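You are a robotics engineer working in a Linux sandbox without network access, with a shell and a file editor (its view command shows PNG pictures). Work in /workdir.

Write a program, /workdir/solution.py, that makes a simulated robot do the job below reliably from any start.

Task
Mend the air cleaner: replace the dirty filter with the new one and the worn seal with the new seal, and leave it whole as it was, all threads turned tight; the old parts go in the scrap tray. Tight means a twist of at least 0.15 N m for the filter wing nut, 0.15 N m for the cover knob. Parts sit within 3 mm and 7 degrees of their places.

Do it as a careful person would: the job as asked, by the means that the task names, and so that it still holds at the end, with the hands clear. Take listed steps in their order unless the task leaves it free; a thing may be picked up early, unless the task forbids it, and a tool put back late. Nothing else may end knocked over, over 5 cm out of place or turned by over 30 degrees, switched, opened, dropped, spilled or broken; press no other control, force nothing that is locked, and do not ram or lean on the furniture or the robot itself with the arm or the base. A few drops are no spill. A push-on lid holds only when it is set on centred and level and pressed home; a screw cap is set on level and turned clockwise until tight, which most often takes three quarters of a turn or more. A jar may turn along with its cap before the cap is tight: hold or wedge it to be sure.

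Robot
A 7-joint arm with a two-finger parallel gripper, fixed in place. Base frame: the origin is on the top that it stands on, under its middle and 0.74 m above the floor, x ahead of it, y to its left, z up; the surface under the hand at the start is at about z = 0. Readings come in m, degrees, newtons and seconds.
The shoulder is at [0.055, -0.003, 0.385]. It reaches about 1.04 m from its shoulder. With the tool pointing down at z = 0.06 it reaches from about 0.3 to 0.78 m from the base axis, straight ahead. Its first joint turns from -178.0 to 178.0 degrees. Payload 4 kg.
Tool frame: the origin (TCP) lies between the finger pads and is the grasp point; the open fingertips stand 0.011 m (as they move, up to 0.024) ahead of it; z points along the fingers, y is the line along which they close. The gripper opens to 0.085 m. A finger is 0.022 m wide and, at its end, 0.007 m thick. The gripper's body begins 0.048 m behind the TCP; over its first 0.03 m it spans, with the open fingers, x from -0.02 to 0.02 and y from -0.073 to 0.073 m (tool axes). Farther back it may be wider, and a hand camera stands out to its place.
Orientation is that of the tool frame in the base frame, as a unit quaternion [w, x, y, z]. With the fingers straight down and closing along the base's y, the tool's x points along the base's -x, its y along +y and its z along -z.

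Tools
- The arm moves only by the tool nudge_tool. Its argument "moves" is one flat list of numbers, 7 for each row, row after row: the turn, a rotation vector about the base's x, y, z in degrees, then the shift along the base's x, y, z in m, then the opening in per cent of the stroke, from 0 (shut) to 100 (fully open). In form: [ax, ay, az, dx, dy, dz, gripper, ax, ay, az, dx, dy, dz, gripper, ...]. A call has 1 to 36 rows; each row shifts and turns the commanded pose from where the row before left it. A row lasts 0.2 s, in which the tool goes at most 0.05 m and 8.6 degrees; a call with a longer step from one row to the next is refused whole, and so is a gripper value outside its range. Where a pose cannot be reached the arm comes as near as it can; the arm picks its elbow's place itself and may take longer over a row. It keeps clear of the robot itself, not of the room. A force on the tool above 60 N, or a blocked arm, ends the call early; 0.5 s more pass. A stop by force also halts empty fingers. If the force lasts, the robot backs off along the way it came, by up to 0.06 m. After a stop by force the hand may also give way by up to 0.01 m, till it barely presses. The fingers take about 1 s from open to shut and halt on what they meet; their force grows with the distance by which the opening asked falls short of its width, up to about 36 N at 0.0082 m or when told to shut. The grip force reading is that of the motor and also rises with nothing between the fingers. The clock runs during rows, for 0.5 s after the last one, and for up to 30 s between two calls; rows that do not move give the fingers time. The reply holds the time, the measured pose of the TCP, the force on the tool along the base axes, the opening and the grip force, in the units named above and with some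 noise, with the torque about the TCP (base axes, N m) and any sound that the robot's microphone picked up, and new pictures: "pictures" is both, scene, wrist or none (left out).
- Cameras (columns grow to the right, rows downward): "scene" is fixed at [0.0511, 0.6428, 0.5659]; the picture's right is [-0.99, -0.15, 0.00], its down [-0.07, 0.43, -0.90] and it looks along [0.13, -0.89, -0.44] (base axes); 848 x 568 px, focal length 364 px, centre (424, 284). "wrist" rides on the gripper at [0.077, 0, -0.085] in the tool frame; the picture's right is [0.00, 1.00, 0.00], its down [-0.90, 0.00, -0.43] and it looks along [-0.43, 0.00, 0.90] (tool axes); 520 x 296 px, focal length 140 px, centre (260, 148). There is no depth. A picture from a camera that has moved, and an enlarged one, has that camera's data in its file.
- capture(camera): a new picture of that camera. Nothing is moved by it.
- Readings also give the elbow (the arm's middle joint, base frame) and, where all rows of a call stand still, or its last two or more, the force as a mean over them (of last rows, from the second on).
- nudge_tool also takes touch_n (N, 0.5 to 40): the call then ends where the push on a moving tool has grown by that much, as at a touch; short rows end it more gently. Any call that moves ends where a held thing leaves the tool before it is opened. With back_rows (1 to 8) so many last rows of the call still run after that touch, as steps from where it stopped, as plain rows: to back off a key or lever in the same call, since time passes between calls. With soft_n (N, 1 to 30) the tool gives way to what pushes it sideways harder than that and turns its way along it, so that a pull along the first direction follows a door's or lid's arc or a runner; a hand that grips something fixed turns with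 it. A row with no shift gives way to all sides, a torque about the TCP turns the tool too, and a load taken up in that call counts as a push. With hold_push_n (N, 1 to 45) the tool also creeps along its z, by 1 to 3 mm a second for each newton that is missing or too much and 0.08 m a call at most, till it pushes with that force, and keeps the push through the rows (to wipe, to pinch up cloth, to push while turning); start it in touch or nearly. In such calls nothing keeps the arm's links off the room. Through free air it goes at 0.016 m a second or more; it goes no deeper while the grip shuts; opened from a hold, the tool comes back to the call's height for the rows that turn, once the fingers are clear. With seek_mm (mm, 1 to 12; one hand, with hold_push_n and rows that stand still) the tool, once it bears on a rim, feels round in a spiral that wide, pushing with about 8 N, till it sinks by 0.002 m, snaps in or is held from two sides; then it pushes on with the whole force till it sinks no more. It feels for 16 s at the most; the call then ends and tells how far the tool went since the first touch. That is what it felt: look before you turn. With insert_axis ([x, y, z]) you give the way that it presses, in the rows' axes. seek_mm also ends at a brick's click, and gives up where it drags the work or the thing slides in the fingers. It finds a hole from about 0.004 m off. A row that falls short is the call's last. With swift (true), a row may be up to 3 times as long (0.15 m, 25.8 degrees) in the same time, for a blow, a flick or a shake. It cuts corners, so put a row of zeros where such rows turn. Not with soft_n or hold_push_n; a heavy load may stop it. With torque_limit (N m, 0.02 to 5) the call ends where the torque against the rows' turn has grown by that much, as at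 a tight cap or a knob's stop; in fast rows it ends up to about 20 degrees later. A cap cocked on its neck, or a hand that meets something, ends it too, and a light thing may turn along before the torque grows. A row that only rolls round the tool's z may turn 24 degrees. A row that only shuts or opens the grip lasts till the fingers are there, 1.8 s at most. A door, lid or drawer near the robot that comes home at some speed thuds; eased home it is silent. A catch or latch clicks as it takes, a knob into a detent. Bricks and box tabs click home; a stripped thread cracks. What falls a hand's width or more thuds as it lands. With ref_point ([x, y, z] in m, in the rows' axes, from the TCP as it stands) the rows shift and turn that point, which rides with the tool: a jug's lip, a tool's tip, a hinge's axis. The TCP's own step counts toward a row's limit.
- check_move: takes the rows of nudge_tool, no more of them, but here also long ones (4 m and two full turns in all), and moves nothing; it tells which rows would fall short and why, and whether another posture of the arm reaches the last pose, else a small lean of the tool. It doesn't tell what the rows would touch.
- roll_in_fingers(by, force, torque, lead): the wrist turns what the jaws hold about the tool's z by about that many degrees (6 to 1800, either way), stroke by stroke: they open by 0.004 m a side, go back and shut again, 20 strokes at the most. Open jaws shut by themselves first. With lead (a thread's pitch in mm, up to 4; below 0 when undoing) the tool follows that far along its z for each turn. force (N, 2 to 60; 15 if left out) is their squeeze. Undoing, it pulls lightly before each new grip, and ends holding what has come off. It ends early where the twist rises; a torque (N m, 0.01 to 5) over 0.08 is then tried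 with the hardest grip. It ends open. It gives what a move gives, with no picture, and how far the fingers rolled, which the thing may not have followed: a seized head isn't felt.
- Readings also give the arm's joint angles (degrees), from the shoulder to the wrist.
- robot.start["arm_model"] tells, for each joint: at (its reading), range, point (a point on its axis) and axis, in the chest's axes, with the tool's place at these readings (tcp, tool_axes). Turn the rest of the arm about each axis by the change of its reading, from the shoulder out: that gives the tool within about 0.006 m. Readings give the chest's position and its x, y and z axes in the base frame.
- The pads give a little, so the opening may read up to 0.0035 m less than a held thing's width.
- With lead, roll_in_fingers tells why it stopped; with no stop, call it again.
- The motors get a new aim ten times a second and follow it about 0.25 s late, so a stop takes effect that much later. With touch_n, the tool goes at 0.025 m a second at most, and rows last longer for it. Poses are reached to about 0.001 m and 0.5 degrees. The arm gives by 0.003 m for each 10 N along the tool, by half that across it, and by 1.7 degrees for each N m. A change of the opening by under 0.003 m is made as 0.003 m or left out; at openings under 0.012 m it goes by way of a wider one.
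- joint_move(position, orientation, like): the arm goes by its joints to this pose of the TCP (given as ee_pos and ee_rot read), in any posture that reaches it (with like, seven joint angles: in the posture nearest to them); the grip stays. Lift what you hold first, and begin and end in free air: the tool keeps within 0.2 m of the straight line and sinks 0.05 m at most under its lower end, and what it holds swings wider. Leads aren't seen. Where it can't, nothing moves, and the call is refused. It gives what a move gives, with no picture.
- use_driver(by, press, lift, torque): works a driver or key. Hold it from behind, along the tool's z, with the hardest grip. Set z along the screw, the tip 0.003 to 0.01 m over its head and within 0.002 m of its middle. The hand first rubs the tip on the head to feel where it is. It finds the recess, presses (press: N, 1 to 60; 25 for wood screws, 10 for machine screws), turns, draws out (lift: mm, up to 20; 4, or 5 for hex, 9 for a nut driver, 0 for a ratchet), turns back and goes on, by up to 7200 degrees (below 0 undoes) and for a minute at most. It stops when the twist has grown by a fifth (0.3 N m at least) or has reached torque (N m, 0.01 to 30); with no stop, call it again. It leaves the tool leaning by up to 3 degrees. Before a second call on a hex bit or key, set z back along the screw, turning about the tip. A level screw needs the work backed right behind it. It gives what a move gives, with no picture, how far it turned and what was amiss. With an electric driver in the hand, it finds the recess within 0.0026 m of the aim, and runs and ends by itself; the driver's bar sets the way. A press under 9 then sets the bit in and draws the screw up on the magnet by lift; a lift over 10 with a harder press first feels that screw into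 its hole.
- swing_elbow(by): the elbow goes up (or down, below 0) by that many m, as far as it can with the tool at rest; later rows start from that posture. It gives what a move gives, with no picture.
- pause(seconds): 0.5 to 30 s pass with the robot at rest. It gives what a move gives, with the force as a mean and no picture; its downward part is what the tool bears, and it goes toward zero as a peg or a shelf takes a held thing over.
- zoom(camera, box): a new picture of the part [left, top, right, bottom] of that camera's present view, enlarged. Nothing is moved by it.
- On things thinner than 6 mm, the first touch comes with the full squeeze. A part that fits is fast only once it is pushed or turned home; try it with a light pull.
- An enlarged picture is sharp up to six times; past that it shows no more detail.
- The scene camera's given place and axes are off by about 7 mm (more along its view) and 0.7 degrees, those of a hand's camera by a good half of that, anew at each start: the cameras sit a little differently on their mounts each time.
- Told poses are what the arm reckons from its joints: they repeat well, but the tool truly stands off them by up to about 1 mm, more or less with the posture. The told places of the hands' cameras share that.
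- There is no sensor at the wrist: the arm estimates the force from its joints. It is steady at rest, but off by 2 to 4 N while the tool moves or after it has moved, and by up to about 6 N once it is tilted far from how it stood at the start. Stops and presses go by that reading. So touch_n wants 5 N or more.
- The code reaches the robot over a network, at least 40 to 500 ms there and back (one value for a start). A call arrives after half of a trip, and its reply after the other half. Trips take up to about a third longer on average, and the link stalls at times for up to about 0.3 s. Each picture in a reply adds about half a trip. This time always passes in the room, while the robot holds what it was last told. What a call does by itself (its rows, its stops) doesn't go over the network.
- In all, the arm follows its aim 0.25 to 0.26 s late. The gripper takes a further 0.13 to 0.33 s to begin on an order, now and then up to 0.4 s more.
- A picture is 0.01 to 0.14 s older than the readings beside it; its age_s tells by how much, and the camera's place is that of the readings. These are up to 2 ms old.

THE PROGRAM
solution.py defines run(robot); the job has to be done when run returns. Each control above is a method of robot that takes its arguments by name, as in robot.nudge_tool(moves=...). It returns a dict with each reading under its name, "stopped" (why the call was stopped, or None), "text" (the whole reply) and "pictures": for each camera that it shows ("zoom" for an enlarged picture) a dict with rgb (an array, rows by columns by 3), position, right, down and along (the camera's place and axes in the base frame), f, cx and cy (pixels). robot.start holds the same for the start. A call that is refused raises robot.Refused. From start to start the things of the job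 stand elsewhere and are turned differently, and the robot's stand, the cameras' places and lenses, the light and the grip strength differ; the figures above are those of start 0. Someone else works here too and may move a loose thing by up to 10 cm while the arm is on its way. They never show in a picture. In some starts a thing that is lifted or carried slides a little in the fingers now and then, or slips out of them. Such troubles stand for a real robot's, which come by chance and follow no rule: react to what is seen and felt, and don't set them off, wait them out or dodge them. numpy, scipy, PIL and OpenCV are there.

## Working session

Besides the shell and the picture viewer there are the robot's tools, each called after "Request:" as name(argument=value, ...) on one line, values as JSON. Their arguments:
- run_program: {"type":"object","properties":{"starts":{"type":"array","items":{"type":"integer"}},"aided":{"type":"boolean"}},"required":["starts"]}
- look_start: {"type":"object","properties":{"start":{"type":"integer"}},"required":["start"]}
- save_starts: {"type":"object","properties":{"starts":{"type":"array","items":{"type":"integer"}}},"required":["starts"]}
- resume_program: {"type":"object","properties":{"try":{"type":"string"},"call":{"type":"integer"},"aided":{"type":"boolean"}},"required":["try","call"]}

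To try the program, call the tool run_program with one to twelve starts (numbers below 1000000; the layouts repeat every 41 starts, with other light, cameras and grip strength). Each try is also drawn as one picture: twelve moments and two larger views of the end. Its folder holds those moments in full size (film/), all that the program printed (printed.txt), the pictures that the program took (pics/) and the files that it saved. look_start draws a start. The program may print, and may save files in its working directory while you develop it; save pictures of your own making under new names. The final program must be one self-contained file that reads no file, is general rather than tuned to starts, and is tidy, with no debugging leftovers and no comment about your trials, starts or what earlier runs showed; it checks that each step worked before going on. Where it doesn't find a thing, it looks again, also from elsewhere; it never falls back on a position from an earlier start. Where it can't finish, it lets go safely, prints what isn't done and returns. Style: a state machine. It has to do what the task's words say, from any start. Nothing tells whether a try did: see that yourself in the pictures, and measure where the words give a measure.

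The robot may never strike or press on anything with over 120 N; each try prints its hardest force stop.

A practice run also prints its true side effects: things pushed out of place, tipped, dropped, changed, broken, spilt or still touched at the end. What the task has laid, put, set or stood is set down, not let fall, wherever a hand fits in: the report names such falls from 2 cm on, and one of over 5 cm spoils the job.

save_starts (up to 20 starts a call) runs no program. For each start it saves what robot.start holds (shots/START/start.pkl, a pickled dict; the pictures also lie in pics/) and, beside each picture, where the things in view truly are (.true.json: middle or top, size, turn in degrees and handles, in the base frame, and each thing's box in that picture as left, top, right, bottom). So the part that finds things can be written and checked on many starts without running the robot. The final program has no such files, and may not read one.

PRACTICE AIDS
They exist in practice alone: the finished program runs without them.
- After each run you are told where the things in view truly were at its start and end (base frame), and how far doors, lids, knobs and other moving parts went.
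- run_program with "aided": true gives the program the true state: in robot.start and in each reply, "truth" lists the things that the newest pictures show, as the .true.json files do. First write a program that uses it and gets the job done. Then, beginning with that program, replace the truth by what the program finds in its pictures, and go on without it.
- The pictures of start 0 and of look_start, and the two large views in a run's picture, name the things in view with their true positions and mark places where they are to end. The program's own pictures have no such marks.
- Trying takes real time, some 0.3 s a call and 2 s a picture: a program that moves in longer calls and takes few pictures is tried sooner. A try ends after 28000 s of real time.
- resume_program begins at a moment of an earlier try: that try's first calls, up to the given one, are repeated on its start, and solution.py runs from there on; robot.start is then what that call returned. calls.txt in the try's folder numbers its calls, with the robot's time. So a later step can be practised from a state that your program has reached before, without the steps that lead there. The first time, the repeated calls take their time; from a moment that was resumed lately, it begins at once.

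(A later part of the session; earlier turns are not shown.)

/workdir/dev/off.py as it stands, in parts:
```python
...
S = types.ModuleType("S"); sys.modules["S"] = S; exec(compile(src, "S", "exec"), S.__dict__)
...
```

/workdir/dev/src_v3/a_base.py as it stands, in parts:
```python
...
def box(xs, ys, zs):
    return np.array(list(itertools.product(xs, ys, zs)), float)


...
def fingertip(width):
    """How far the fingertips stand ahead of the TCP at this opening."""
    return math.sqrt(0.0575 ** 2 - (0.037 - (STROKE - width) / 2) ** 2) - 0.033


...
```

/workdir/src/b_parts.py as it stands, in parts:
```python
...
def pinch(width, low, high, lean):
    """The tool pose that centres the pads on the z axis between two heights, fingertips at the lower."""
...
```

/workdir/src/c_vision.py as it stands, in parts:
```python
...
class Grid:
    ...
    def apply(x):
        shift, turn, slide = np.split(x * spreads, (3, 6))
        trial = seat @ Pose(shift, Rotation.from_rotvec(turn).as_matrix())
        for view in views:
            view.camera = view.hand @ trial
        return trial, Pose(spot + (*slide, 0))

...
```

```bash
cd /workdir && cat lg.sh ov.sh && cat dev/wrap.py && ./lg.sh 047_start27 165 230 | cut -c1-220 | head -120
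```

```text
#!/bin/bash
# lg.sh run from to
awk -v a=$2 -v b=$3 '{n=substr($2,2)+0; if(n>=a && n<=b) print}' /workdir/runs/$1/log.txt | sed -e 's/stopped in row/row/; s/the force on the tool changed by as much as was asked.*/TOUCH/; s/out of reach, approached as fa/oor/; s/  */ /g; s/touch_n/tn/' | sed -e 's/ \. nudge/ n/; s/j3567/j/; s/torque_limit/tl/; s/the torque grew.*/TORQUE/' | cut -c1-170
#!/bin/bash
# ov.sh run from to : states, measurements and setbacks only
./lg.sh $1 $2 $3 | grep -E "STATE|SETBACK| M |truth|REFUSED" | grep -v "STATE choose\|STATE recover\|M base" | sed -e 's/ cpu [0-9]*//; s/^ *[0-9.]* #/#/; s/STATE //; s/the held thing left the tool.*/LEFT/' | cut -c1-${4:-125}


# ============================ development wrapper (not in the final program) ============================
import os, time, pickle, traceback
np.set_printoptions(precision=4, suppress=True, linewidth=220)
_LOG = open("log.txt", "w"); _S = dict(t=0, n=0, k=0, job=None, truth={})
def _log(*a):
    print("%6.1f #%d" % (_S["t"], _S["n"]), *a, file=_LOG, flush=True)
_NAMES = {"knob": "cover knob", "cover": "air cleaner cover", "wing nut": "filter wing nut", "dirty filter": "dirty filter", "worn seal": "worn seal", "new seal": "new seal", "new filter": "new filter", "base": "air cleaner base"}
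def _mm(p): return "[" + " ".join("%.1f" % (v * 1e3) for v in p) + "]"
class _Spy:
    def __init__(s, r):
        s.r = r; s.start = dict(r.start); s.Refused = r.Refused; _S["t"] = r.start.get("time", 0)
        if "wrist" not in s.start.get("pictures", {}): s.start["pictures"] = r.capture(camera="wrist")["pictures"]
    def __getattr__(s, name):
        def call(**k):
            _S["n"] += 1
            try: rep = (name == "nudge_tool" and _forced(s, k)) or getattr(s.r, name)(**k)
            except s.r.Refused as e:
                _S["n"] -= 0; _log("  REFUSED", name, e); raise
            _S["t"] = rep.get("time", _S["t"])
            for t in rep.get("truth", []): _S["truth"][t["name"]] = t
            if "ee_pos" in rep and name != "check_move" and name != "capture":
                w, *xyz = rep["ee_rot"]; P = Pose(np.array(rep["ee_pos"]), Rotation.from_quat([*xyz, w]).as_matrix())
                opts = {a: b for a, b in k.items() if a != "moves"}
                extra = [a[:30] for a in rep if "reach" in a]
                _log("  .", name[:5], len(k.get("moves", [])) // 7, opts or "", _mm(P.p), "yaw %.1f lean %.1f" % (P.yaw, lean_of(P)),
                     "F", [round(f, 1) for f in rep["force"]], "T", rep["torque"][2], "w %.1f ff %.0f" % (rep["width"] * 1e3, rep["finger_force"]), "j3567", *[int(rep["joint angles"][k]) for k in (2, 4, 5, 6)],
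                     (rep["stopped"] or "")[:110], *extra, rep.get("sound", ""), *[a + ":" + str(b)[:80] for a, b in rep.items() if "sound" in a or "heard" in a])
                if "seek_mm" in k or "left the tool" in (rep["stopped"] or ""): _log("   text", rep["text"][:900].replace("\n", " | "))
            elif name == "check_move" and "would fall short" in rep: _log("  . check", str(rep["would fall short"])[:160])
            return rep
        return call
def _shot(view, part, pose, text):
    im = view.rgb[..., ::-1].clip(0, 255).astype(np.uint8).copy()
    m = view.clear < .5; im[m] = im[m] // 2 + np.uint8([50, 0, 0])
    for u in view.project(pose.apply(outline(view, part, pose)[0])):
        cv2.circle(im, tuple(int(x) for x in np.clip((u - .5) * 16, -1e6, 1e6)), 12, (0, 255, 0), -1, cv2.LINE_AA, 4)
    cv2.putText(im, text, (3, 14), 0, .45, (0, 255, 255), 1, cv2.LINE_AA)
    cv2.imwrite("m%04d_%d.jpg" % (_S["n"], _S["k"] % 10), im); _S["k"] += 1
_ms, _mh, _tm = measure_standing, measure_held, tray_match
def measure_standing(view, part, near, within):
    pose, sure = _ms(view, part, near, within); _dump("stand", view, part, near=near, within=within)
    txt = "%s %s d%s yaw %.0f sure %.2f" % (part.name, _mm(pose.p), _mm((pose.p - near)[:2]), pose.yaw, sure)
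    t = _S["truth"].get(_NAMES[part.name])
    if t and "centre" in t: txt += " TRUE %s tilt %s" % (_mm(np.array(t["centre"]) - pose.p - UP * (part.height if part is not PAN else .137) / 2), t.get("tilt"))
    _log(" M", txt); _shot(view, part, pose, "#%d " % _S["n"] + txt); return pose, sure
def _dump(kind, view, part, **k):
    pickle.dump(dict(rgb=view.rgb.round().astype(np.uint8), clear=view.clear.astype(np.uint8), focal=view.focal, centre=view.centre, hand=(view.hand.p, view.hand.R), camera=(view.camera.p, view.camera.R), width=view.width, part=part.name,
        truth=_S["truth"].get(_NAMES[part.name]), **k), open("%s_%d_%d.pkl" % (kind, _S["n"], _S["k"] % 10), "wb"))
def measure_held(view, part, expected, fresh):
    pose, sure = _mh(view, part, expected, fresh); _dump("held", view, part, expected=(expected.p, expected.R), fresh=fresh)
    txt = "held %s d%s pitch %.1f sure %.2f" % (part.name, _mm(pose.p - expected.p), np.degrees(np.cross(expected.R[:, 2], pose.R[:, 2])[1]), sure)
    t = _S["truth"].get(_NAMES[part.name])
    if t and "centre" in t: txt += " TRUE %s tilt %s" % (_mm(view.hand.inverse().apply(np.array(t["centre"])) - expected.apply(UP * part.height / 2)), t.get("tilt"))
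    _log(" M", txt); _shot(view, part, view.hand @ pose, "#%d " % _S["n"] + txt); return pose, sure
_mf = measure_fallen
def measure_fallen(view, part, places, within, solids=()):
    global measure_standing
    keep, measure_standing = measure_standing, _ms
    try: pose, sure = _mf(view, part, places, within, solids)
    finally: measure_standing = keep
    mid = pose.apply(UP * part.height / 2)
    txt = "fallen %s mid %s tilt %.0f sure %.2f levels %s" % (part.name, _mm(mid), pose.tilt, sure, _mm([p[2] for p in places]))
    t = _S["truth"].get(_NAMES[part.name])
    if t and "centre" in t: txt += " TRUE %s tilt %s" % (_mm(np.array(t["centre"]) - mid), t.get("tilt"))
    _log(" M", txt); _shot(view, whole(part), pose, "#%d " % _S["n"] + txt)
    pickle.dump(dict(rgb=view.rgb.astype(np.float16), focal=view.focal, centre=view.centre, hand=(view.hand.p, view.hand.R), camera=(view.camera.p, view.camera.R), width=view.width, part=part.name, places=places, truth=t), open("fallen_%d.pkl" % _S["n"], "wb"))
    return pose, sure
def tray_match(views, grid, last=None):
    pose, sc = _tm(views, grid, last); _log(" M tray", _mm(pose.p), "yaw %.0f score %.2f" % (pose.yaw, sc)); return pose, sc
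def _hook(cls, name, after):
    f = getattr(cls, name)
    def g(self, *a, **k):
        r = f(self, *a, **k); after(self, r, *a, **k); return r
    setattr(cls, name, g)
def _likely(s, r, part, views, *a):
    grid, sc = r; sc = sc.copy(); out = []
    for _ in range(3):
        p, b = grid.best(sc); out.append("%s %.2f" % (_mm(p[:2]), b)); sc[grid.distance(p) < min(part.radius + 0.015, 0.04)] = -1
    t = _S["truth"].get(_NAMES[part.name], {})
    _log(" M spot", part.name, *out, "TRUE", t.get("centre"))
    if s.tray is not None: cv2.imwrite("s%04d.jpg" % _S["n"], views[0].rgb[..., ::-1].astype(np.uint8))
_hook(Bench, "likelihood", _likely)
_hook(Job, "calibrate", lambda s, r, *a: _log(" M seat", s.arm.seat.p, _mm(s.bench.stud)))
_hook(Bench, "chart_bare", lambda s, r, *a: _log(" M plate", s.plate_yaw, "TRUE", _S["truth"].get("air cleaner base", {}).get("yaw", 0) % 180))
_hook(Job, "let_go", lambda s, r, *a: _log(" M twist %.2f wound %.0f" % (r, s.wound)))
_hook(Job, "easiest", lambda s, r, o: _log(" P", _mm(r.p), "rel %.0f lean %.0f cost %.2f" % (wrap(r.yaw - bearing(r.p)), lean_of(r), min(c for c, h in o if h is r))))
def _save(job, path):
    b = job.bench; f = lambda q: (q.p, q.R)
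    pickle.dump(dict(stud=b.stud, plate_yaw=b.plate_yaw, tray=f(b.tray), loose={p.name: f(q) for p, q in b.loose.items()}, stack=[p.name for p in b.stack], seat=f(job.arm.seat),
        steps=[(p.name, g.name) for p, g in job.steps], n=_S["n"], opening=job.arm.opening, grip=job.grip and f(job.grip), held=job.held_width, wound=job.wound,
        last=job.last_place, places=job.places, aim=f(job.arm.aim), setbacks=job.setbacks, maps=_S.get("maps", os.path.abspath("maps.npz"))), open(path, "wb"))
def _load(robot, path):
    job = Job(_Spy(robot)); d = pickle.load(open(path, "rb")); P = {p.name: p for p, _ in STEPS}; b = job.bench
    _S["maps"] = os.path.dirname(path) + "/maps.npz" if os.path.exists(os.path.dirname(path) + "/maps.npz") else d["maps"]; m = np.load(_S["maps"])
    b.stud, b.plate_yaw, b.tray = d["stud"], d["plate_yaw"], Pose(*d["tray"]); b.loose = {P[n]: Pose(*v) for n, v in d["loose"].items()}
    b.stack = [P[n] for n in d["stack"]]; b.bare = m["bare"]; b.room = m["room"].astype(float); job.arm.seat = Pose(*d["seat"]); job.steps = [(P[p], Goal[g]) for p, g in d["steps"]]
    job.places = d.get("places", []); job.arm.opening, job.grip, job.held_width, job.wound, job.last_place, job.arm.aim = d["opening"], d["grip"] and Pose(*d["grip"]), d["held"], d["wound"], d["last"], Pose(*d["aim"])
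    _S["n"] = d["n"]; _S["job"] = job; return job
def _state(name):
    f = getattr(Job, name)
    def g(self):
        _log("STATE", name, self.part.name if self.steps else "", "cpu %.0f" % time.process_time()); _S["state"] = name; _S["k_state"] = 0
        if name == "choose":
            if "maps" not in _S and not os.path.exists("maps.npz"): np.savez_compressed("maps.npz", bare=self.bench.bare, room=self.bench.room.astype(np.float16))
            _save(self, "state_%d.pkl" % _S["n"])
        try: return f(self)
        except Exception as e:
            _log("SETBACK", name, type(e).__name__, str(e)[:200])
            print("SETBACK t%.0f #%d" % (_S["t"], _S["n"]), name, self.part.name if self.steps else "", "-", str(e).replace("stopped in row", "r")[:44])
            if not isinstance(e, Setback): _log(traceback.format_exc())
            if _S["truth"] and self.steps and name != "recover":
                self.arm.robot.capture(camera="scene"); t = _S["truth"].get(_NAMES[self.part.name], {})
                _log("   truth", t.get("centre"), t.get("tilt"), t.get("foot_top_z"), "stud", self.bench.stud)
            raise
    setattr(Job, name, g)
for _s in State:
    if _s is not State.DONE: _state(_s.name.lower())
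def run(robot):
    if RESUME: job = _load(robot, RESUME); Job.survey = lambda s: State.CHOOSE
    else: job = _S["job"] = Job(_Spy(robot))
    if NDROPS: random_drops(robot, *NDROPS)
    _report(job)
def _report(job):
    import io
    buf = io.StringIO()
    try:
        with contextlib.redirect_stdout(buf): job.run()
    except Exception: print(traceback.format_exc()[-600:])
    lines = buf.getvalue().splitlines(); sb = [l for l in lines if l.startswith("SETBACK")]
    print("\n".join([l[8:] for l in sb[:6]] + ([] if len(sb) <= 6 else ["... %d setbacks" % len(sb)]) + [l for l in lines if l.startswith("Not done")][:1] + lines[-1:]))
Part.__repr__ = lambda s: s.name
NDROPS = ()
DROPS = []   # (part name, goal name, state, nth moving call with a load in that state, row)
def _forced(s, k):
    job = _S["job"]
    if not DROPS or job is None or job.grip is None or not job.steps or len(k["moves"]) < 21: return None
    for d in DROPS:
        if d[:3] == (job.part.name, job.goal.name, _S["state"]):
            _S["k_state"] += 1
            if _S["k_state"] < d[3]: return None
            DROPS.remove(d); rows = np.array(k["moves"]).reshape(-1, 7); r = min(d[4], len(rows) - 2); rows = rows[:r + 4]; shut = rows[0, 6]
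            rows[r:, 6] = min(100, (job.held_width + 0.015) / STROKE * 100)
            s.r.nudge_tool(moves=rows.ravel().tolist()); rep = dict(s.r.nudge_tool(moves=[0] * 6 + [shut])); _S["n"] += 1
            rep["stopped"] = "FORCED DROP: the held thing left the tool"; return rep
def random_drops(robot, count, salt=0, only=None):
    rng = np.random.default_rng(int(robot.start["pictures"]["scene"]["rgb"].sum()) + salt)
    pool = []
    for part, goal in STEPS:
        if only and part.name not in only: continue
        pool += [(part.name, goal.name, "fit", rng.integers(1, 5), rng.integers(1, 14))] if goal is Goal.STUD else [
            (part.name, goal.name, "set_down", rng.integers(1, 4), rng.integers(1, 14)) if rng.random() < .7 else (part.name, goal.name, "lift_off", 2, rng.integers(8, 26))]
    for k in rng.permutation(len(pool))[:count]: DROPS.append(pool[k])
UNTIL = 0
_hook(Job, "next_step", lambda s, r: s.steps.clear() if len(s.steps) <= UNTIL else None)
 379.4 #165 n 10 [176.0 -227.5 256.4] yaw -100.3 lean -0.1 F [2.2, 0.8, 0.8] T 0.17 w 70.4 ff 0 j 13 -2 41 -34 
 380.8 #166 n 3 [176.4 -227.9 248.2] yaw -100.1 lean -0.1 F [1.2, 1.7, 0.5] T 0.19 w 70.4 ff 0 j 13 -2 39 -33 
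 380.8 #167 M fallen cover mid [142.2 -292.6 52.1] tilt 87 sure 0.35 levels [0.0] TRUE [-2.2 -0.4 -5.1] tilt 92
 380.8 #168 P [231.4 -201.3 248.0] rel -85 lean 30 cost 0.33
 386.9 #169 n 14 [231.8 -201.7 248.3] yaw -134.6 lean 29.6 F [2.1, 1.8, 1.4] T -0.15 w 70.4 ff 0 j 13 31 48 -138 
 386.9 #170 M fallen cover mid [140.0 -291.7 52.1] tilt 87 sure 0.70 levels [0.0] TRUE [0.0 -1.3 -5.1] tilt 92
 386.9 #170 STATE choose cover cpu 4
 386.9 #170 STATE rescue cover cpu 4
 390.2 #171 n 1 [231.7 -201.5 248.2] yaw -134.6 lean 29.6 F [2.3, 1.7, 1.3] T -0.19 w 62.1 ff 0 j 13 31 48 -138 
 390.2 #172 P [188.9 -288.6 64.9] rel 70 lean -35 cost 0.78
 397.9 #173 n 32 [189.1 -288.0 186.6] yaw 3.7 lean -35.1 F [2.2, 0.9, 0.3] T -0.04 w 62.4 ff 0 j -19 38 64 13 
 399.2 #174 n 3 [189.1 -288.0 182.8] yaw 3.7 lean -35.1 F [1.8, 0.5, 0.5] T 0.02 w 62.4 ff 0 j -19 39 64 12 
 400.9 #175 n 4 [188.6 -288.1 172.8] yaw 3.7 lean -35.1 F [1.9, -0.7, 1.2] T -0.04 w 62.1 ff 0 j -18 39 63 11 
 406.1 #176 n 24 {'tn': 6} [189.3 -287.6 87.1] yaw 3.7 lean -35.2 F [3.2, -0.4, 2.2] T -0.04 w 62.1 ff 6 j -14 45 53 4 row 21: TOUCH
 407.2 #177 n 14 {'tn': 6} [189.0 -288.2 86.5] yaw 3.8 lean -35.0 F [2.9, -0.1, 1.3] T -0.16 w 62.4 ff 0 j -14 46 53 3 row 2: the held thing left the tool; the commanded 
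 407.2 #177 text time: 407.2 | ee_pos: [0.189, -0.2882, 0.0865] | ee_rot: [0.011, 0.953, 0.031, -0.3] | force: [2.9, -0.1, 1.3] | torque: [0.16, 0.31, -0.16] | width: 0.0
 409.1 #178 . pause 0 {'seconds': 1} [189.0 -288.2 86.2] yaw 3.9 lean -35.1 F [2.9, 0.0, 1.2] T -0.25 w 62.4 ff 0 j -14 46 53 3 
 409.1 #178 SETBACK rescue Setback row 2: the held thing left the tool; the commanded pose is now the measured one
 409.1 #179 truth [0.137, -0.292, 0.046] 92 [-0.014, 0.107] stud [ 0.5295 -0.2792 0. ]
 409.1 #179 STATE recover cover cpu 4
 410.9 #180 n 1 [189.0 -288.2 86.2] yaw 3.9 lean -35.1 F [2.7, 0.3, 1.2] T -0.2 w 70.4 ff 0 j -14 46 53 3 
 413.2 #181 n 7 [188.6 -288.0 185.0] yaw 3.8 lean -35.0 F [2.2, 1.1, 0.1] T -0.23 w 70.4 ff 0 j -18 38 64 13 
 413.2 #181 STATE choose cover cpu 4
 413.2 #181 STATE find cover cpu 4
 413.2 #182 P [117.0 -237.0 320.0] rel -37 lean 0 cost 0.04
 415.0 #183 n 3 [189.6 -288.0 191.4] yaw 3.9 lean -35.0 F [1.7, 0.2, 0.4] T -0.13 w 70.4 ff 0 j -18 38 64 14 
 420.3 #184 n 22 [116.5 -236.9 320.3] yaw -114.0 lean 0.0 F [1.0, 0.6, 0.6] T -0.07 w 70.4 ff 0 j -10 0 56 -36 
 420.3 #185 M spot cover [138.1 -291.1] 1.51 [131.9 -247.8] 0.38 [181.4 -291.1] 0.37 TRUE [0.137, -0.292, 0.046]
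 420.3 #186 P [154.6 -230.0 248.0] rel -37 lean 0 cost 0.09
 422.9 #187 n 4 [155.0 -229.0 284.2] yaw -104.8 lean 0.0 F [1.8, 1.3, 0.7] T 0.08 w 70.4 ff 0 j -14 1 47 -38 
 424.3 #188 n 3 [154.9 -230.0 247.8] yaw -104.8 lean 0.0 F [2.1, 1.2, 1.2] T 0.01 w 70.4 ff 0 j -18 4 39 -42 
 424.3 #189 M fallen cover mid [137.7 -292.6 52.1] tilt 87 sure 0.49 levels [0.0] TRUE [-0.7 0.6 -6.1] tilt 92
 424.3 #190 P [228.1 -202.7 248.0] rel -85 lean 30 cost 0.33
 430.1 #191 n 13 [228.3 -203.2 248.6] yaw -135.1 lean 30.1 F [1.1, 1.6, 1.1] T -0.04 w 70.4 ff 0 j 6 33 50 -141 
 431.5 #192 n 3 [228.0 -202.7 248.1] yaw -135.1 lean 30.1 F [0.9, 1.4, 1.8] T -0.06 w 70.4 ff 0 j 6 33 50 -141 
 431.5 #193 M fallen cover mid [137.0 -290.6 52.1] tilt 87 sure 0.67 levels [0.0] TRUE [-0.0 -1.4 -6.1] tilt 92
 431.5 #193 STATE choose cover cpu 8
 431.5 #193 STATE rescue cover cpu 8
 434.8 #194 n 1 [227.9 -202.8 247.7] yaw -135.1 lean 30.1 F [0.9, 1.4, 1.9] T -0.08 w 62.4 ff 0 j 6 33 50 -141 
 434.8 #195 P [185.9 -286.3 64.9] rel 71 lean -35 cost 0.78
 442.4 #196 n 32 [185.9 -286.1 186.2] yaw 5.3 lean -35.0 F [2.6, 0.9, 0.5] T 0.03 w 62.4 ff 0 j -24 42 66 10 
 443.8 #197 n 3 [185.9 -285.8 182.3] yaw 5.3 lean -35.0 F [1.7, -0.2, 1.1] T 0.03 w 62.4 ff 0 j -24 42 65 9 
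 445.3 #198 n 3 [186.0 -286.1 182.5] yaw 4.8 lean -35.0 F [1.3, 0.3, 1.0] T -0.06 w 62.4 ff 0 j -24 42 65 9 
 446.9 #199 n 4 [185.7 -286.3 172.7] yaw 4.9 lean -35.1 F [1.0, 0.9, 2.3] T 0.09 w 62.4 ff 0 j -25 43 65 8 
 451.9 #200 n 24 {'tn': 6} [186.6 -285.8 87.2] yaw 4.7 lean -35.3 F [3.1, 0.9, 5.6] T -0.09 w 61.1 ff 11 j -19 50 56 0 row 21: TOUCH
 453.6 #201 n 14 {'tn': 6} [187.0 -286.0 88.2] yaw 4.9 lean -35.3 F [2.0, 0.5, 4.8] T -0.08 w 59.2 ff 6 j -19 50 56 0 row 4: TOUCH
 453.6 #201 SETBACK rescue Setback the fingers are stopped on their way round the cover
 453.6 #202 truth [0.135, -0.291, 0.046] 92 [-0.014, 0.107] stud [ 0.5295 -0.2792 0. ]
 453.6 #202 STATE recover cover cpu 8
 455.4 #203 n 1 [186.3 -286.2 87.3] yaw 4.7 lean -35.3 F [1.5, 0.5, 1.6] T -0.08 w 70.1 ff 0 j -19 50 56 0 
 457.6 #204 n 7 [185.9 -286.4 184.4] yaw 4.9 lean -34.9 F [1.9, 1.7, 0.2] T -0.02 w 70.1 ff 0 j -23 41 65 11 
 457.6 #204 STATE choose cover cpu 8
 457.6 #204 STATE find cover cpu 8
 457.6 #205 P [114.6 -237.2 320.0] rel -37 lean 0 cost 0.04
 459.5 #206 n 3 [186.2 -285.8 189.5] yaw 5.0 lean -34.9 F [1.9, 2.6, 0.0] T 0.08 w 70.1 ff 0 j -24 41 66 10 
 464.8 #207 n 22 [113.7 -237.3 330.1] yaw -114.4 lean 0.4 F [2.7, 1.6, 1.0] T -0.07 w 70.1 ff 0 j -17 -1 57 -35 
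 466.3 #208 n 3 [113.7 -238.0 318.8] yaw -114.3 lean 0.4 F [2.1, 0.9, 2.1] T 0.2 w 70.1 ff 0 j -17 0 55 -35 
 467.7 #209 n 3 [114.1 -237.0 319.9] yaw -114.3 lean -0.1 F [2.0, 1.1, 1.3] T 0.17 w 70.1 ff 0 j -17 0 56 -36 
 467.7 #210 M spot cover [135.3 -285.0] 1.52 [178.6 -285.0] 0.36 [92.0 -285.0] 0.32 TRUE [0.135, -0.291, 0.046]
 467.7 #211 P [180.3 -240.4 248.0] rel -72 lean 0 cost 0.16
 470.6 #212 n 5 [179.7 -239.7 260.5] yaw -134.8 lean -0.3 F [0.6, 1.3, 1.7] T 0.02 w 70.1 ff 0 j -22 4 42 -76 
 472.1 #213 n 3 [180.0 -240.1 247.7] yaw -134.8 lean -0.3 F [1.5, 1.2, 2.1] T 0.15 w 70.1 ff 0 j -21 5 40 -77 
 472.1 #214 M fallen cover mid [134.1 -291.2 52.1] tilt 87 sure 0.42 levels [0.0] TRUE [0.9 0.2 -6.1] tilt 92
 472.1 #215 P [225.5 -202.2 248.0] rel -85 lean 30 cost 0.33
 477.7 #216 n 11 [225.2 -201.8 248.4] yaw -135.9 lean 29.8 F [2.7, 1.5, 1.4] T -0.09 w 70.1 ff 0 j -5 36 52 -145 
 477.7 #217 M fallen cover mid [133.3 -290.0 52.1] tilt 87 sure 0.39 levels [0.0] TRUE [1.7 -1.0 -6.1] tilt 92
 477.7 #217 STATE choose cover cpu 12
 477.7 #217 STATE rescue cover cpu 12
 481.1 #218 n 1 [225.3 -202.0 248.2] yaw -135.6 lean 29.8 F [3.1, 1.2, 0.8] T -0.12 w 62.1 ff 0 j -5 36 52 -145 
 481.1 #219 P [183.0 -286.8 64.9] rel 72 lean -35 cost 0.85
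 488.9 #220 n 32 [182.3 -286.4 187.5] yaw 5.3 lean -35.1 F [2.5, 0.7, 1.7] T -0.01 w 62.1 ff 0 j -35 47 71 4 
 490.9 #221 . swing 0 {'by': 0.3} [182.6 -286.2 186.5] yaw 5.3 lean -35.1 F [1.8, 0.5, 1.5] T -0.12 w 62.1 ff 0 j -8 34 59 19 oor 
 492.2 #222 n 3 [182.6 -286.5 183.2] yaw 5.3 lean -35.1 F [1.7, 0.2, 1.6] T -0.04 w 62.1 ff 0 j -8 34 59 19 
 493.9 #223 n 4 [182.4 -286.4 173.1] yaw 5.3 lean -35.2 F [0.6, 2.1, 2.5] T 0.2 w 62.1 ff 0 j -7 35 57 18 
 495.3 #224 n 3 [182.5 -286.5 173.3] yaw 5.3 lean -35.1 F [0.7, 2.0, 2.9] T 0.19 w 62.1 ff 0 j -7 35 57 18 
 500.2 #225 n 24 {'tn': 6} [183.3 -286.3 88.0] yaw 5.3 lean -35.2 F [0.5, 0.8, 2.5] T -0.13 w 62.1 ff 0 j -4 39 47 11 row 20: TOUCH
 502.0 #226 n 14 {'tn': 6} [183.1 -286.1 87.7] yaw 5.2 lean -35.3 F [0.6, 1.1, 0.6] T 0.03 w 62.1 ff 0 j -4 39 47 11 row 4: TOUCH
 502.0 #226 SETBACK rescue Setback the fingers are stopped on their way round the cover
 502.0 #227 truth [0.134, -0.291, 0.047] 92 [-0.014, 0.107] stud [ 0.5295 -0.2792 0. ]
 502.0 #227 STATE recover cover cpu 12
 503.9 #228 n 1 [183.2 -286.5 87.7] yaw 5.2 lean -34.8 F [0.7, 1.2, 0.7] T -0.02 w 70.1 ff 0 j -3 39 46 11 
 506.1 #229 n 7 [183.0 -286.3 184.8] yaw 5.2 lean -34.8 F [0.9, 1.5, -0.3] T -0.09 w 70.1 ff 0 j -7 34 58 20 
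 506.1 #229 STATE choose cover cpu 12
 506.1 #229 STATE find cover cpu 12
 506.1 #230 P [112.3 -238.1 320.0] rel -37 lean 0 cost 0.05
```

```bash
cd /workdir && grep -h "M fallen cover" runs/*/log.txt | sed -e 's/.*mid/mid/' | cut -c1-140 | head -70; grep -n "87" dev/p*.py | head
```

```text
mid [466.2 -394.9 49.0] tilt 0 sure 0.99 levels [0.0] TRUE [0.8 -0.1 0.0] tilt 0
mid [219.8 -426.0 96.7] tilt 29 sure 0.99 levels [30.0 88.0 105.0] TRUE [0.2 0.0 -0.7] tilt 29
mid [220.4 -426.4 96.6] tilt 29 sure 0.92 levels [30.0 88.0 105.0] TRUE [-0.4 0.4 -0.6] tilt 29
mid [19.3 -328.5 49.0] tilt 0 sure 0.95 levels [0.0] TRUE [0.7 -0.5 0.0] tilt 0
mid [420.8 -180.9 49.0] tilt 0 sure 0.97 levels [0.0] TRUE [-0.8 0.9 0.0] tilt 0
mid [472.1 414.9 82.6] tilt 4 sure 0.98 levels [30.0] TRUE [-0.1 0.1 0.4] tilt 4
mid [231.0 -383.2 49.7] tilt 90 sure 0.24 levels [0.0] TRUE [-7.0 7.2 2.3] tilt 149
mid [232.4 -381.4 49.7] tilt 90 sure 0.26 levels [0.0] TRUE [-8.4 5.4 2.3] tilt 149
mid [230.3 -385.9 67.8] tilt 30 sure 0.55 levels [0.0] TRUE [-6.3 9.9 -15.8] tilt 149
mid [233.1 -383.6 66.2] tilt 31 sure 0.47 levels [0.0] TRUE [-9.1 7.6 -14.2] tilt 149
mid [232.3 -382.0 49.7] tilt 90 sure 0.30 levels [0.0] TRUE [-8.3 6.0 2.3] tilt 148
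mid [222.7 -369.4 49.0] tilt 0 sure 0.18 levels [0.0] TRUE [1.3 -6.6 3.0] tilt 148
mid [228.6 -366.2 49.0] tilt 0 sure 0.17 levels [0.0] TRUE [-4.6 -9.8 3.0] tilt 148
mid [703.2 -264.1 49.0] tilt 0 sure 0.00 levels [0.0] TRUE [-479.2 -111.9 3.0] tilt 148
mid [256.6 -377.5 49.0] tilt 0 sure 0.00 levels [0.0] TRUE [-32.6 1.5 3.0] tilt 148
mid [226.7 -394.5 49.0] tilt 0 sure 0.26 levels [0.0] TRUE [-2.7 18.5 3.0] tilt 148
mid [224.6 -395.2 49.7] tilt 90 sure 0.20 levels [0.0] TRUE [-0.6 19.2 2.3] tilt 148
mid [875.7 -316.1 49.0] tilt 0 sure 0.00 levels [0.0] TRUE [-651.7 -59.9 3.0] tilt 148
mid [836.4 -272.5 49.0] tilt 0 sure 0.00 levels [0.0] TRUE [-612.4 -103.5 3.0] tilt 148
mid [678.8 -263.9 49.0] tilt 0 sure 0.00 levels [0.0] TRUE [-454.8 -112.1 3.0] tilt 148
mid [232.1 -382.2 49.7] tilt 90 sure 0.27 levels [0.0] TRUE [-8.1 6.2 2.3] tilt 148
mid [223.8 -382.1 49.7] tilt 90 sure 0.13 levels [0.0] TRUE [0.2 6.1 2.3] tilt 148
mid [238.6 -388.1 83.7] tilt 6 sure 0.44 levels [0.0] TRUE [-14.6 12.1 -31.7] tilt 148
mid [232.8 -382.0 49.7] tilt 90 sure 0.23 levels [0.0] TRUE [-8.8 6.0 2.3] tilt 148
mid [701.7 -265.1 49.0] tilt 0 sure 0.00 levels [0.0] TRUE [-477.7 -110.9 3.0] tilt 148
mid [228.2 -365.2 49.0] tilt 0 sure 0.16 levels [0.0] TRUE [-4.2 -10.8 3.0] tilt 148
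mid [255.8 -356.6 49.0] tilt 0 sure 0.00 levels [0.0] TRUE [-31.8 -19.4 3.0] tilt 148
mid [873.3 -312.4 49.0] tilt 0 sure 0.00 levels [0.0] TRUE [-649.3 -63.6 3.0] tilt 148
mid [864.7 -257.4 49.0] tilt 0 sure 0.00 levels [0.0] TRUE [-640.7 -118.6 3.0] tilt 148
mid [679.2 -263.9 49.0] tilt 0 sure 0.00 levels [0.0] TRUE [-455.2 -112.1 3.0] tilt 148
mid [232.0 -381.9 49.7] tilt 90 sure 0.23 levels [0.0] TRUE [-8.0 5.9 2.3] tilt 148
mid [223.0 -369.0 49.0] tilt 0 sure 0.17 levels [0.0] TRUE [1.0 -7.0 3.0] tilt 148
mid [228.7 -365.7 49.0] tilt 0 sure 0.16 levels [0.0] TRUE [-4.7 -10.3 3.0] tilt 148
mid [704.3 -265.2 49.0] tilt 0 sure 0.00 levels [0.0] TRUE [-480.3 -110.8 3.0] tilt 148
mid [253.3 -355.9 49.0] tilt 0 sure 0.00 levels [0.0] TRUE [-29.3 -20.1 3.0] tilt 148
mid [239.8 -399.7 78.8] tilt 25 sure 0.53 levels [0.0] TRUE [-15.8 23.7 -26.8] tilt 148
mid [241.4 -386.7 49.0] tilt 0 sure 0.23 levels [0.0] TRUE [-17.4 10.7 3.0] tilt 148
mid [868.3 -308.6 49.0] tilt 0 sure 0.00 levels [0.0] TRUE [-644.3 -67.4 3.0] tilt 148
mid [854.6 -258.2 49.0] tilt 0 sure 0.00 levels [0.0] TRUE [-630.6 -117.8 3.0] tilt 148
mid [678.5 -263.3 49.0] tilt 0 sure 0.00 levels [0.0] TRUE [-454.5 -112.7 3.0] tilt 148
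mid [686.5 -365.6 49.0] tilt 0 sure 0.00 levels [0.0] TRUE [-600.5 2183.6 -742.0] tilt 92
mid [422.9 -375.0 49.0] tilt 0 sure 0.00 levels [0.0] TRUE [-336.9 2193.0 -742.0] tilt 92
mid [733.6 -393.5 49.0] tilt 0 sure 0.00 levels [0.0] TRUE [-647.6 2211.5 -742.0] tilt 92
mid [41.6 -519.1 49.0] tilt 0 sure 0.00 levels [0.0] TRUE [44.4 2337.1 -742.0] tilt 92
mid [919.2 -475.6 49.0] tilt 0 sure 0.00 levels [0.0] TRUE [-833.2 2293.6 -742.0] tilt 92
mid [686.4 -362.0 49.0] tilt 0 sure 0.00 levels [0.0] TRUE [-600.4 2180.0 -742.0] tilt 92
mid [420.5 -371.7 49.0] tilt 0 sure 0.00 levels [0.0] TRUE [-334.5 2189.7 -742.0] tilt 92
mid [705.5 -359.5 49.0] tilt 0 sure 0.00 levels [0.0] TRUE [-619.5 2177.5 -742.0] tilt 92
mid [42.0 -518.5 49.0] tilt 0 sure 0.00 levels [0.0] TRUE [44.0 2336.5 -742.0] tilt 92
mid [996.0 122.2 49.0] tilt 0 sure 0.00 levels [0.0] TRUE [-910.0 1695.8 -742.0] tilt 92
mid [729.5 -364.3 49.0] tilt 0 sure 0.00 levels [0.0] TRUE [-643.5 2182.3 -742.0] tilt 92
mid [416.9 -368.4 49.0] tilt 0 sure 0.00 levels [0.0] TRUE [-330.9 2186.4 -742.0] tilt 92
mid [705.9 -356.2 49.0] tilt 0 sure 0.00 levels [0.0] TRUE [-619.9 2174.2 -742.0] tilt 92
mid [41.7 -518.8 49.0] tilt 0 sure 0.00 levels [0.0] TRUE [44.3 2336.8 -742.0] tilt 92
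mid [945.4 -481.9 49.0] tilt 0 sure 0.00 levels [0.0] TRUE [-859.4 2299.9 -742.0] tilt 92
mid [409.3 -360.0 49.7] tilt 90 sure 0.10 levels [0.0] TRUE [-323.3 2178.0 -742.7] tilt 92
mid [729.4 -362.3 49.0] tilt 0 sure 0.00 levels [0.0] TRUE [-643.4 2180.3 -742.0] tilt 92
mid [734.1 -381.9 49.7] tilt 90 sure 0.20 levels [0.0] TRUE [-648.1 2199.9 -742.7] tilt 92
mid [41.8 -519.2 49.0] tilt 0 sure 0.00 levels [0.0] TRUE [44.2 2337.2 -742.0] tilt 92
mid [945.4 -481.9 49.0] tilt 0 sure 0.00 levels [0.0] TRUE [-859.4 2299.9 -742.0] tilt 92
mid [210.3 -228.4 49.0] tilt 0 sure 0.99 levels [0.0] TRUE [-0.3 -0.6 0.0] tilt 0
mid [495.4 -276.3 79.0] tilt 0 sure 0.00 levels [30.0] TRUE [0.6 1.3 0.0] tilt 0
mid [512.1 -251.2 137.0] tilt 0 sure 0.00 levels [88.0 105.0] TRUE [-16.1 -23.8 -58.0] tilt 0
mid [684.0 -13.5 49.0] tilt 0 sure 0.00 levels [0.0] TRUE [-188.0 -261.5 30.0] tilt 0
mid [710.7 -48.3 49.0] tilt 0 sure 0.00 levels [0.0] TRUE [-214.7 -226.7 30.0] tilt 0
mid [252.0 -422.5 49.0] tilt 0 sure 0.00 levels [0.0] TRUE [244.0 147.5 30.0] tilt 0
mid [126.9 -175.5 49.7] tilt 90 sure 0.53 levels [0.0] TRUE [369.1 -99.5 29.3] tilt 0
mid [127.1 -175.9 49.7] tilt 90 sure 0.64 levels [0.0] TRUE [368.9 -99.1 29.3] tilt 0
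mid [117.5 -198.6 49.7] tilt 90 sure 0.68 levels [0.0] TRUE [378.5 -76.4 29.3] tilt 0
mid [100.5 -215.2 49.7] tilt 90 sure 0.66 levels [0.0] TRUE [395.5 -59.8 29.3] tilt 0
dev/p2.py:19:sub(P, "grip_width=0.040, grip_level=0.0862)", "grip_width=0.040, grip_level=0.0862, tilts=(87, 149, 180))")
dev/prof.py:8:for f,P,R,ax in (('032',[0.6602,-0.2996,0.3001],[[0.51427565, -0.36174, 0.7776], [0.63391, -0.45036, -0.62875], [0.577646, 0.81628, -0.0023]],0),('034',[0.66,-0.3003,0.2999],[[-0.364379, -0.516247, 0.775059], [-0.448414, -0.632173, -0.631888], [0.81618, -0.577794, -0.001142]],1)):
```

```bash
cd /workdir && ./ov.sh 047_start27 150 330 | cut -c1-150; cat dev/off.py; cat dev/ed.py
```

```text
#159 find cover
#163 M spot cover [164.7 -290.3] 1.67 [164.7 -333.6] 0.42 [146.2 -253.1] 0.42 TRUE [0.14, -0.293, 0.047]
#167 M fallen cover mid [142.2 -292.6 52.1] tilt 87 sure 0.35 levels [0.0] TRUE [-2.2 -0.4 -5.1] tilt 92
#170 M fallen cover mid [140.0 -291.7 52.1] tilt 87 sure 0.70 levels [0.0] TRUE [0.0 -1.3 -5.1] tilt 92
#170 rescue cover
#178 SETBACK rescue Setback row 2: LEFT
#179 truth [0.137, -0.292, 0.046] 92 [-0.014, 0.107] stud [ 0.5295 -0.2792 0. ]
#181 find cover
#185 M spot cover [138.1 -291.1] 1.51 [131.9 -247.8] 0.38 [181.4 -291.1] 0.37 TRUE [0.137, -0.292, 0.046]
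#189 M fallen cover mid [137.7 -292.6 52.1] tilt 87 sure 0.49 levels [0.0] TRUE [-0.7 0.6 -6.1] tilt 92
#193 M fallen cover mid [137.0 -290.6 52.1] tilt 87 sure 0.67 levels [0.0] TRUE [-0.0 -1.4 -6.1] tilt 92
#193 rescue cover
#201 SETBACK rescue Setback the fingers are stopped on their way round the cover
#202 truth [0.135, -0.291, 0.046] 92 [-0.014, 0.107] stud [ 0.5295 -0.2792 0. ]
#204 find cover
#210 M spot cover [135.3 -285.0] 1.52 [178.6 -285.0] 0.36 [92.0 -285.0] 0.32 TRUE [0.135, -0.291, 0.046]
#214 M fallen cover mid [134.1 -291.2 52.1] tilt 87 sure 0.42 levels [0.0] TRUE [0.9 0.2 -6.1] tilt 92
#217 M fallen cover mid [133.3 -290.0 52.1] tilt 87 sure 0.39 levels [0.0] TRUE [1.7 -1.0 -6.1] tilt 92
#217 rescue cover
#226 SETBACK rescue Setback the fingers are stopped on their way round the cover
#227 truth [0.134, -0.291, 0.047] 92 [-0.014, 0.107] stud [ 0.5295 -0.2792 0. ]
#229 find cover
#235 M spot cover [132.4 -285.6] 1.53 [175.7 -285.6] 0.40 [126.2 -242.3] 0.34 TRUE [0.134, -0.291, 0.046]
#239 M fallen cover mid [135.3 -289.9 52.1] tilt 87 sure 0.50 levels [0.0] TRUE [-1.3 -1.1 -6.1] tilt 92
#243 M fallen cover mid [133.2 -290.1 52.1] tilt 87 sure 0.64 levels [0.0] TRUE [0.8 -0.9 -6.1] tilt 92
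#243 rescue cover
#255 lay_aside cover
#268 find cover
#273 M spot cover [267.5 -278.7] 2.00 [230.4 -260.1] 0.39 [267.5 -322.0] 0.39 TRUE [0.266, -0.28, 0.049]
#277 M fallen cover mid [266.1 -280.1 49.0] tilt 0 sure 0.98 levels [0.0] TRUE [-0.1 0.1 0.0] tilt 0
#277 withdraw
import sys, os, types, pickle, numpy as np
os.chdir("/tmp"); sys.path.insert(0, "/workdir")
import importlib.util
src = "".join(open("/workdir/src/%s.py" % n).read() for n in ("a_base", "b_parts", "c_vision", "d_bench", "e_arm", "f_job")) + open("/workdir/dev/wrap.py").read()
S = types.ModuleType("S"); sys.modules["S"] = S; exec(compile(src, "S", "exec"), S.__dict__)
def job_at(run, n, start=2):
    class R:
        Refused = type("Refused", (Exception,), {})
        start = pickle.load(open("/workdir/shots/2/start.pkl", "rb"))
    return S._load(R(), f"/workdir/runs/{run}/state_{n}.pkl")
def view_of(d):
    v = S.View(dict(rgb=d["rgb"].astype(np.float32), f=d["focal"], cx=d["centre"][0], cy=d["centre"][1], right=d["camera"][1][:, 0], down=d["camera"][1][:, 1], along=d["camera"][1][:, 2], position=d["camera"][0]))
    v.rgb = d["rgb"].astype(np.float32); v.hand, v.width = S.Pose(*d["hand"]), d["width"]
    v.reseat(v.hand.inverse() @ S.Pose(*d["camera"]))
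    if "clear" in d: v.clear = d["clear"].astype(np.float32)
    return v
PARTS = {p.name: p for p in [p for p, _ in S.STEPS] + [S.PAN]}
def sub(path, old, new, count=1):
    s = open(path).read()
    assert s.count(old) >= 1, (path, old)
    assert count != 1 or s.count(old) == 1, (path, old, s.count(old))
    open(path, "w").write(s.replace(old, new))
A, P, V, B, R, J = ("/workdir/src/%s.py" % n for n in ("a_base", "b_parts", "c_vision", "d_bench", "e_arm", "f_job"))
```

```bash
cd /workdir/dev && cat > t_lead.py <<'E'
from off import *
reach=0.045; low=reach-0.014
for lean in (-35,-20,0,15,30,45,55):
    g=S.pinch(0.04,low,reach+0.008,lean)
    for w in (0.04,0.062):
        tip=S.fingertip(w)
        c=g.apply(S.box((-0.011,0.011),(0,),(tip,)))
        print(lean,w,(c[:,[0,2]]*1e3).round(1).tolist())
E
python t_lead.py; cd ..; ./lg.sh 047_start27 243 268 | cut -c1-170
```

```text
-35 0.04 [[-16.0, 43.6], [2.1, 31.0]]
-35 0.062 [[-13.6, 47.0], [4.4, 34.4]]
-20 0.04 [[-14.4, 38.5], [6.3, 31.0]]
-20 0.062 [[-13.0, 42.4], [7.7, 34.9]]
0 0.04 [[-11.0, 31.0], [11.0, 31.0]]
0 0.062 [[-11.0, 35.1], [11.0, 35.1]]
15 0.04 [[-7.5, 31.0], [13.7, 36.7]]
15 0.062 [[-8.6, 35.0], [12.7, 40.7]]
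30 0.04 [[-3.6, 31.0], [15.5, 42.0]]
30 0.062 [[-5.6, 34.6], [13.4, 45.6]]
45 0.04 [[1.4, 31.0], [16.9, 46.6]]
45 0.062 [[-1.5, 33.9], [14.0, 49.5]]
55 0.04 [[5.9, 31.0], [18.5, 49.0]]
55 0.062 [[2.5, 33.4], [15.2, 51.4]]
 527.9 #243 M fallen cover mid [133.2 -290.1 52.1] tilt 87 sure 0.64 levels [0.0] TRUE [0.8 -0.9 -6.1] tilt 92
 527.9 #243 STATE choose cover cpu 16
 527.9 #243 STATE rescue cover cpu 16
 531.3 #244 n 1 [226.6 -200.5 247.3] yaw -135.4 lean 30.0 F [1.6, 1.4, 1.6] T -0.06 w 62.1 ff 0 j 2 34 50 -142 
 531.3 #245 P [182.0 -285.1 64.9] rel 73 lean -35 cost 0.83
 539.2 #246 n 33 [181.9 -285.3 186.5] yaw 5.7 lean -34.6 F [2.9, -0.2, 0.9] T -0.07 w 62.1 ff 0 j -28 44 67 8 
 540.6 #247 n 3 [182.4 -285.2 186.5] yaw 5.8 lean -34.6 F [2.9, -0.3, 0.8] T -0.09 w 62.1 ff 0 j -28 44 67 8 
 542.0 #248 n 3 [182.8 -285.0 182.4] yaw 5.9 lean -34.6 F [1.9, -0.4, 1.8] T 0.06 w 62.1 ff 0 j -28 44 66 8 
 543.4 #249 n 3 [181.9 -285.2 182.8] yaw 5.8 lean -35.3 F [2.3, -0.5, 1.7] T -0.09 w 62.1 ff 0 j -28 44 67 7 
 545.0 #250 n 4 [181.9 -285.5 172.9] yaw 5.8 lean -35.3 F [1.9, 0.4, 2.7] T 0.06 w 62.1 ff 0 j -27 45 66 6 
 550.0 #251 n 24 {'tn': 6} [182.7 -285.0 88.6] yaw 5.8 lean -35.2 F [2.8, 0.5, 4.1] T -0.15 w 60.5 ff 10 j -22 53 57 -2 row 21: TOUCH
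 551.7 #252 n 14 {'tn': 6} [182.1 -285.2 87.4] yaw 5.8 lean -35.2 F [3.4, -0.3, 5.7] T -0.24 w 60.0 ff 8 j -22 53 57 -2 row 4: TOUCH
 555.3 #253 n 14 {'tn': 6} [181.8 -285.2 63.1] yaw 5.8 lean -35.0 F [1.8, -1.0, 2.3] T -0.08 w 62.4 ff 0 j -20 55 54 -3 
 556.9 #254 n 1 [182.0 -285.2 63.2] yaw 5.8 lean -35.0 F [1.7, -0.9, 2.3] T -0.08 w 38.7 ff 24 j -20 55 54 -3 
 560.2 #255 n 12 {'tn': 10} [181.7 -284.5 93.4] yaw 5.8 lean -34.9 F [1.4, 0.5, -0.2] T -0.24 w 38.7 ff 23 j -22 52 57 0 
 560.2 #255 STATE lay_aside cover cpu 16
 560.2 #256 P [273.2 -262.2 98.4] rel -61 lean 52 cost 0.23
 565.4 #257 n 17 [182.0 -285.3 390.8] yaw 5.8 lean -34.9 F [0.7, 1.2, -0.8] T -0.1 w 38.4 ff 23 j -34 31 93 31 
 571.7 #258 n 27 [381.9 -154.0 153.8] yaw -38.3 lean 0.2 F [1.1, 0.6, -0.2] T 0.04 w 38.4 ff 23 j -17 19 27 -31 
 577.9 #259 n 27 [272.7 -262.6 151.1] yaw -111.9 lean 52.1 F [2.5, 1.4, -1.1] T -0.49 w 38.4 ff 23 j 52 21 12 -126 
 579.3 #260 n 3 [272.3 -262.6 147.1] yaw -111.9 lean 52.1 F [2.5, 0.9, -0.4] T -0.47 w 38.4 ff 22 j 51 21 12 -126 
 582.1 #261 . swing 0 {'by': 0.3} [273.2 -262.4 146.5] yaw -111.8 lean 52.1 F [1.7, 0.8, -0.1] T -0.26 w 38.4 ff 23 j 26 69 30 -175 oor 
 583.7 #262 n 4 [272.8 -261.9 131.9] yaw -111.8 lean 52.1 F [3.5, 2.0, 0.3] T -0.37 w 38.4 ff 23 j 30 68 26 -176 
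 585.1 #263 n 3 [273.1 -262.3 132.9] yaw -112.3 lean 52.0 F [3.0, 2.6, 0.5] T -0.41 w 38.4 ff 23 j 33 62 23 -169 
 589.3 #264 n 26 {'tn': 6} [273.7 -262.4 106.7] yaw -112.3 lean 52.3 F [1.9, 2.2, 2.1] T -0.24 w 38.4 ff 23 j 44 38 12 -149 row 17: TOUCH
 590.9 #265 n 13 {'tn': 6} [273.6 -262.4 106.7] yaw -112.3 lean 52.4 F [2.1, 1.7, 1.7] T -0.22 w 38.4 ff 23 j 44 38 12 -149 row 4: TOUCH
 592.3 #266 n 1 [273.6 -262.4 106.7] yaw -112.4 lean 52.0 F [1.4, 1.3, 1.0] T -0.2 w 58.9 ff 0 j 44 38 11 -149 
 594.5 #267 n 7 [284.9 -233.7 131.3] yaw -112.3 lean 51.9 F [1.0, 0.4, 0.5] T -0.52 w 58.4 ff 0 j 41 36 20 -147 
 596.3 #268 n 5 [284.6 -233.6 186.0] yaw -112.3 lean 51.8 F [2.0, 0.8, 0.0] T -0.63 w 58.9 ff 0 j 43 38 27 -142 
 596.3 #268 STATE choose cover cpu 17
 596.3 #268 STATE find cover cpu 17
```

```bash
cd /workdir && rm -rf dev/src_v4 && cp -r src dev/src_v4 && awk 'length>118 {print FILENAME":"FNR": "length": "$0}' src/*.py
```

```text
src/c_vision.py:345: 119:     poses = [hand @ expected @ Pose(np.zeros(3), rot_z(turn)) for turn in range(-25, 26, 5) if part.period or not turn]
src/d_bench.py:177: 122:             strays = [contrast(view.without(self.solids((part,))), 1 - view.bench_top(), part, grid, 0) for view in views]
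src/e_arm.py:133: 122:             if self.follow([between(knots[int(place)], knots[math.ceil(place)], place % 1) for place in places], **guard):
src/f_job.py:129: 119:         along = np.cumsum([0] + [apart(a.p, b.p) + 0.001 * abs(wrap(a.yaw - b.yaw)) for a, b in zip(knots, knots[1:])])
src/f_job.py:500: 121:                 options.append((cost + min(6, (max(0, left) / 12) ** 2) + (lean / 60) ** 2 + abs(offset[0]) * 200, hand))
src/f_job.py:584: 120:         if (arm.feel(self.held_at(at_height(bench.stud, self.underside()[2] + 0.025)), 0.002, 40 if part.squeeze else 8)
```

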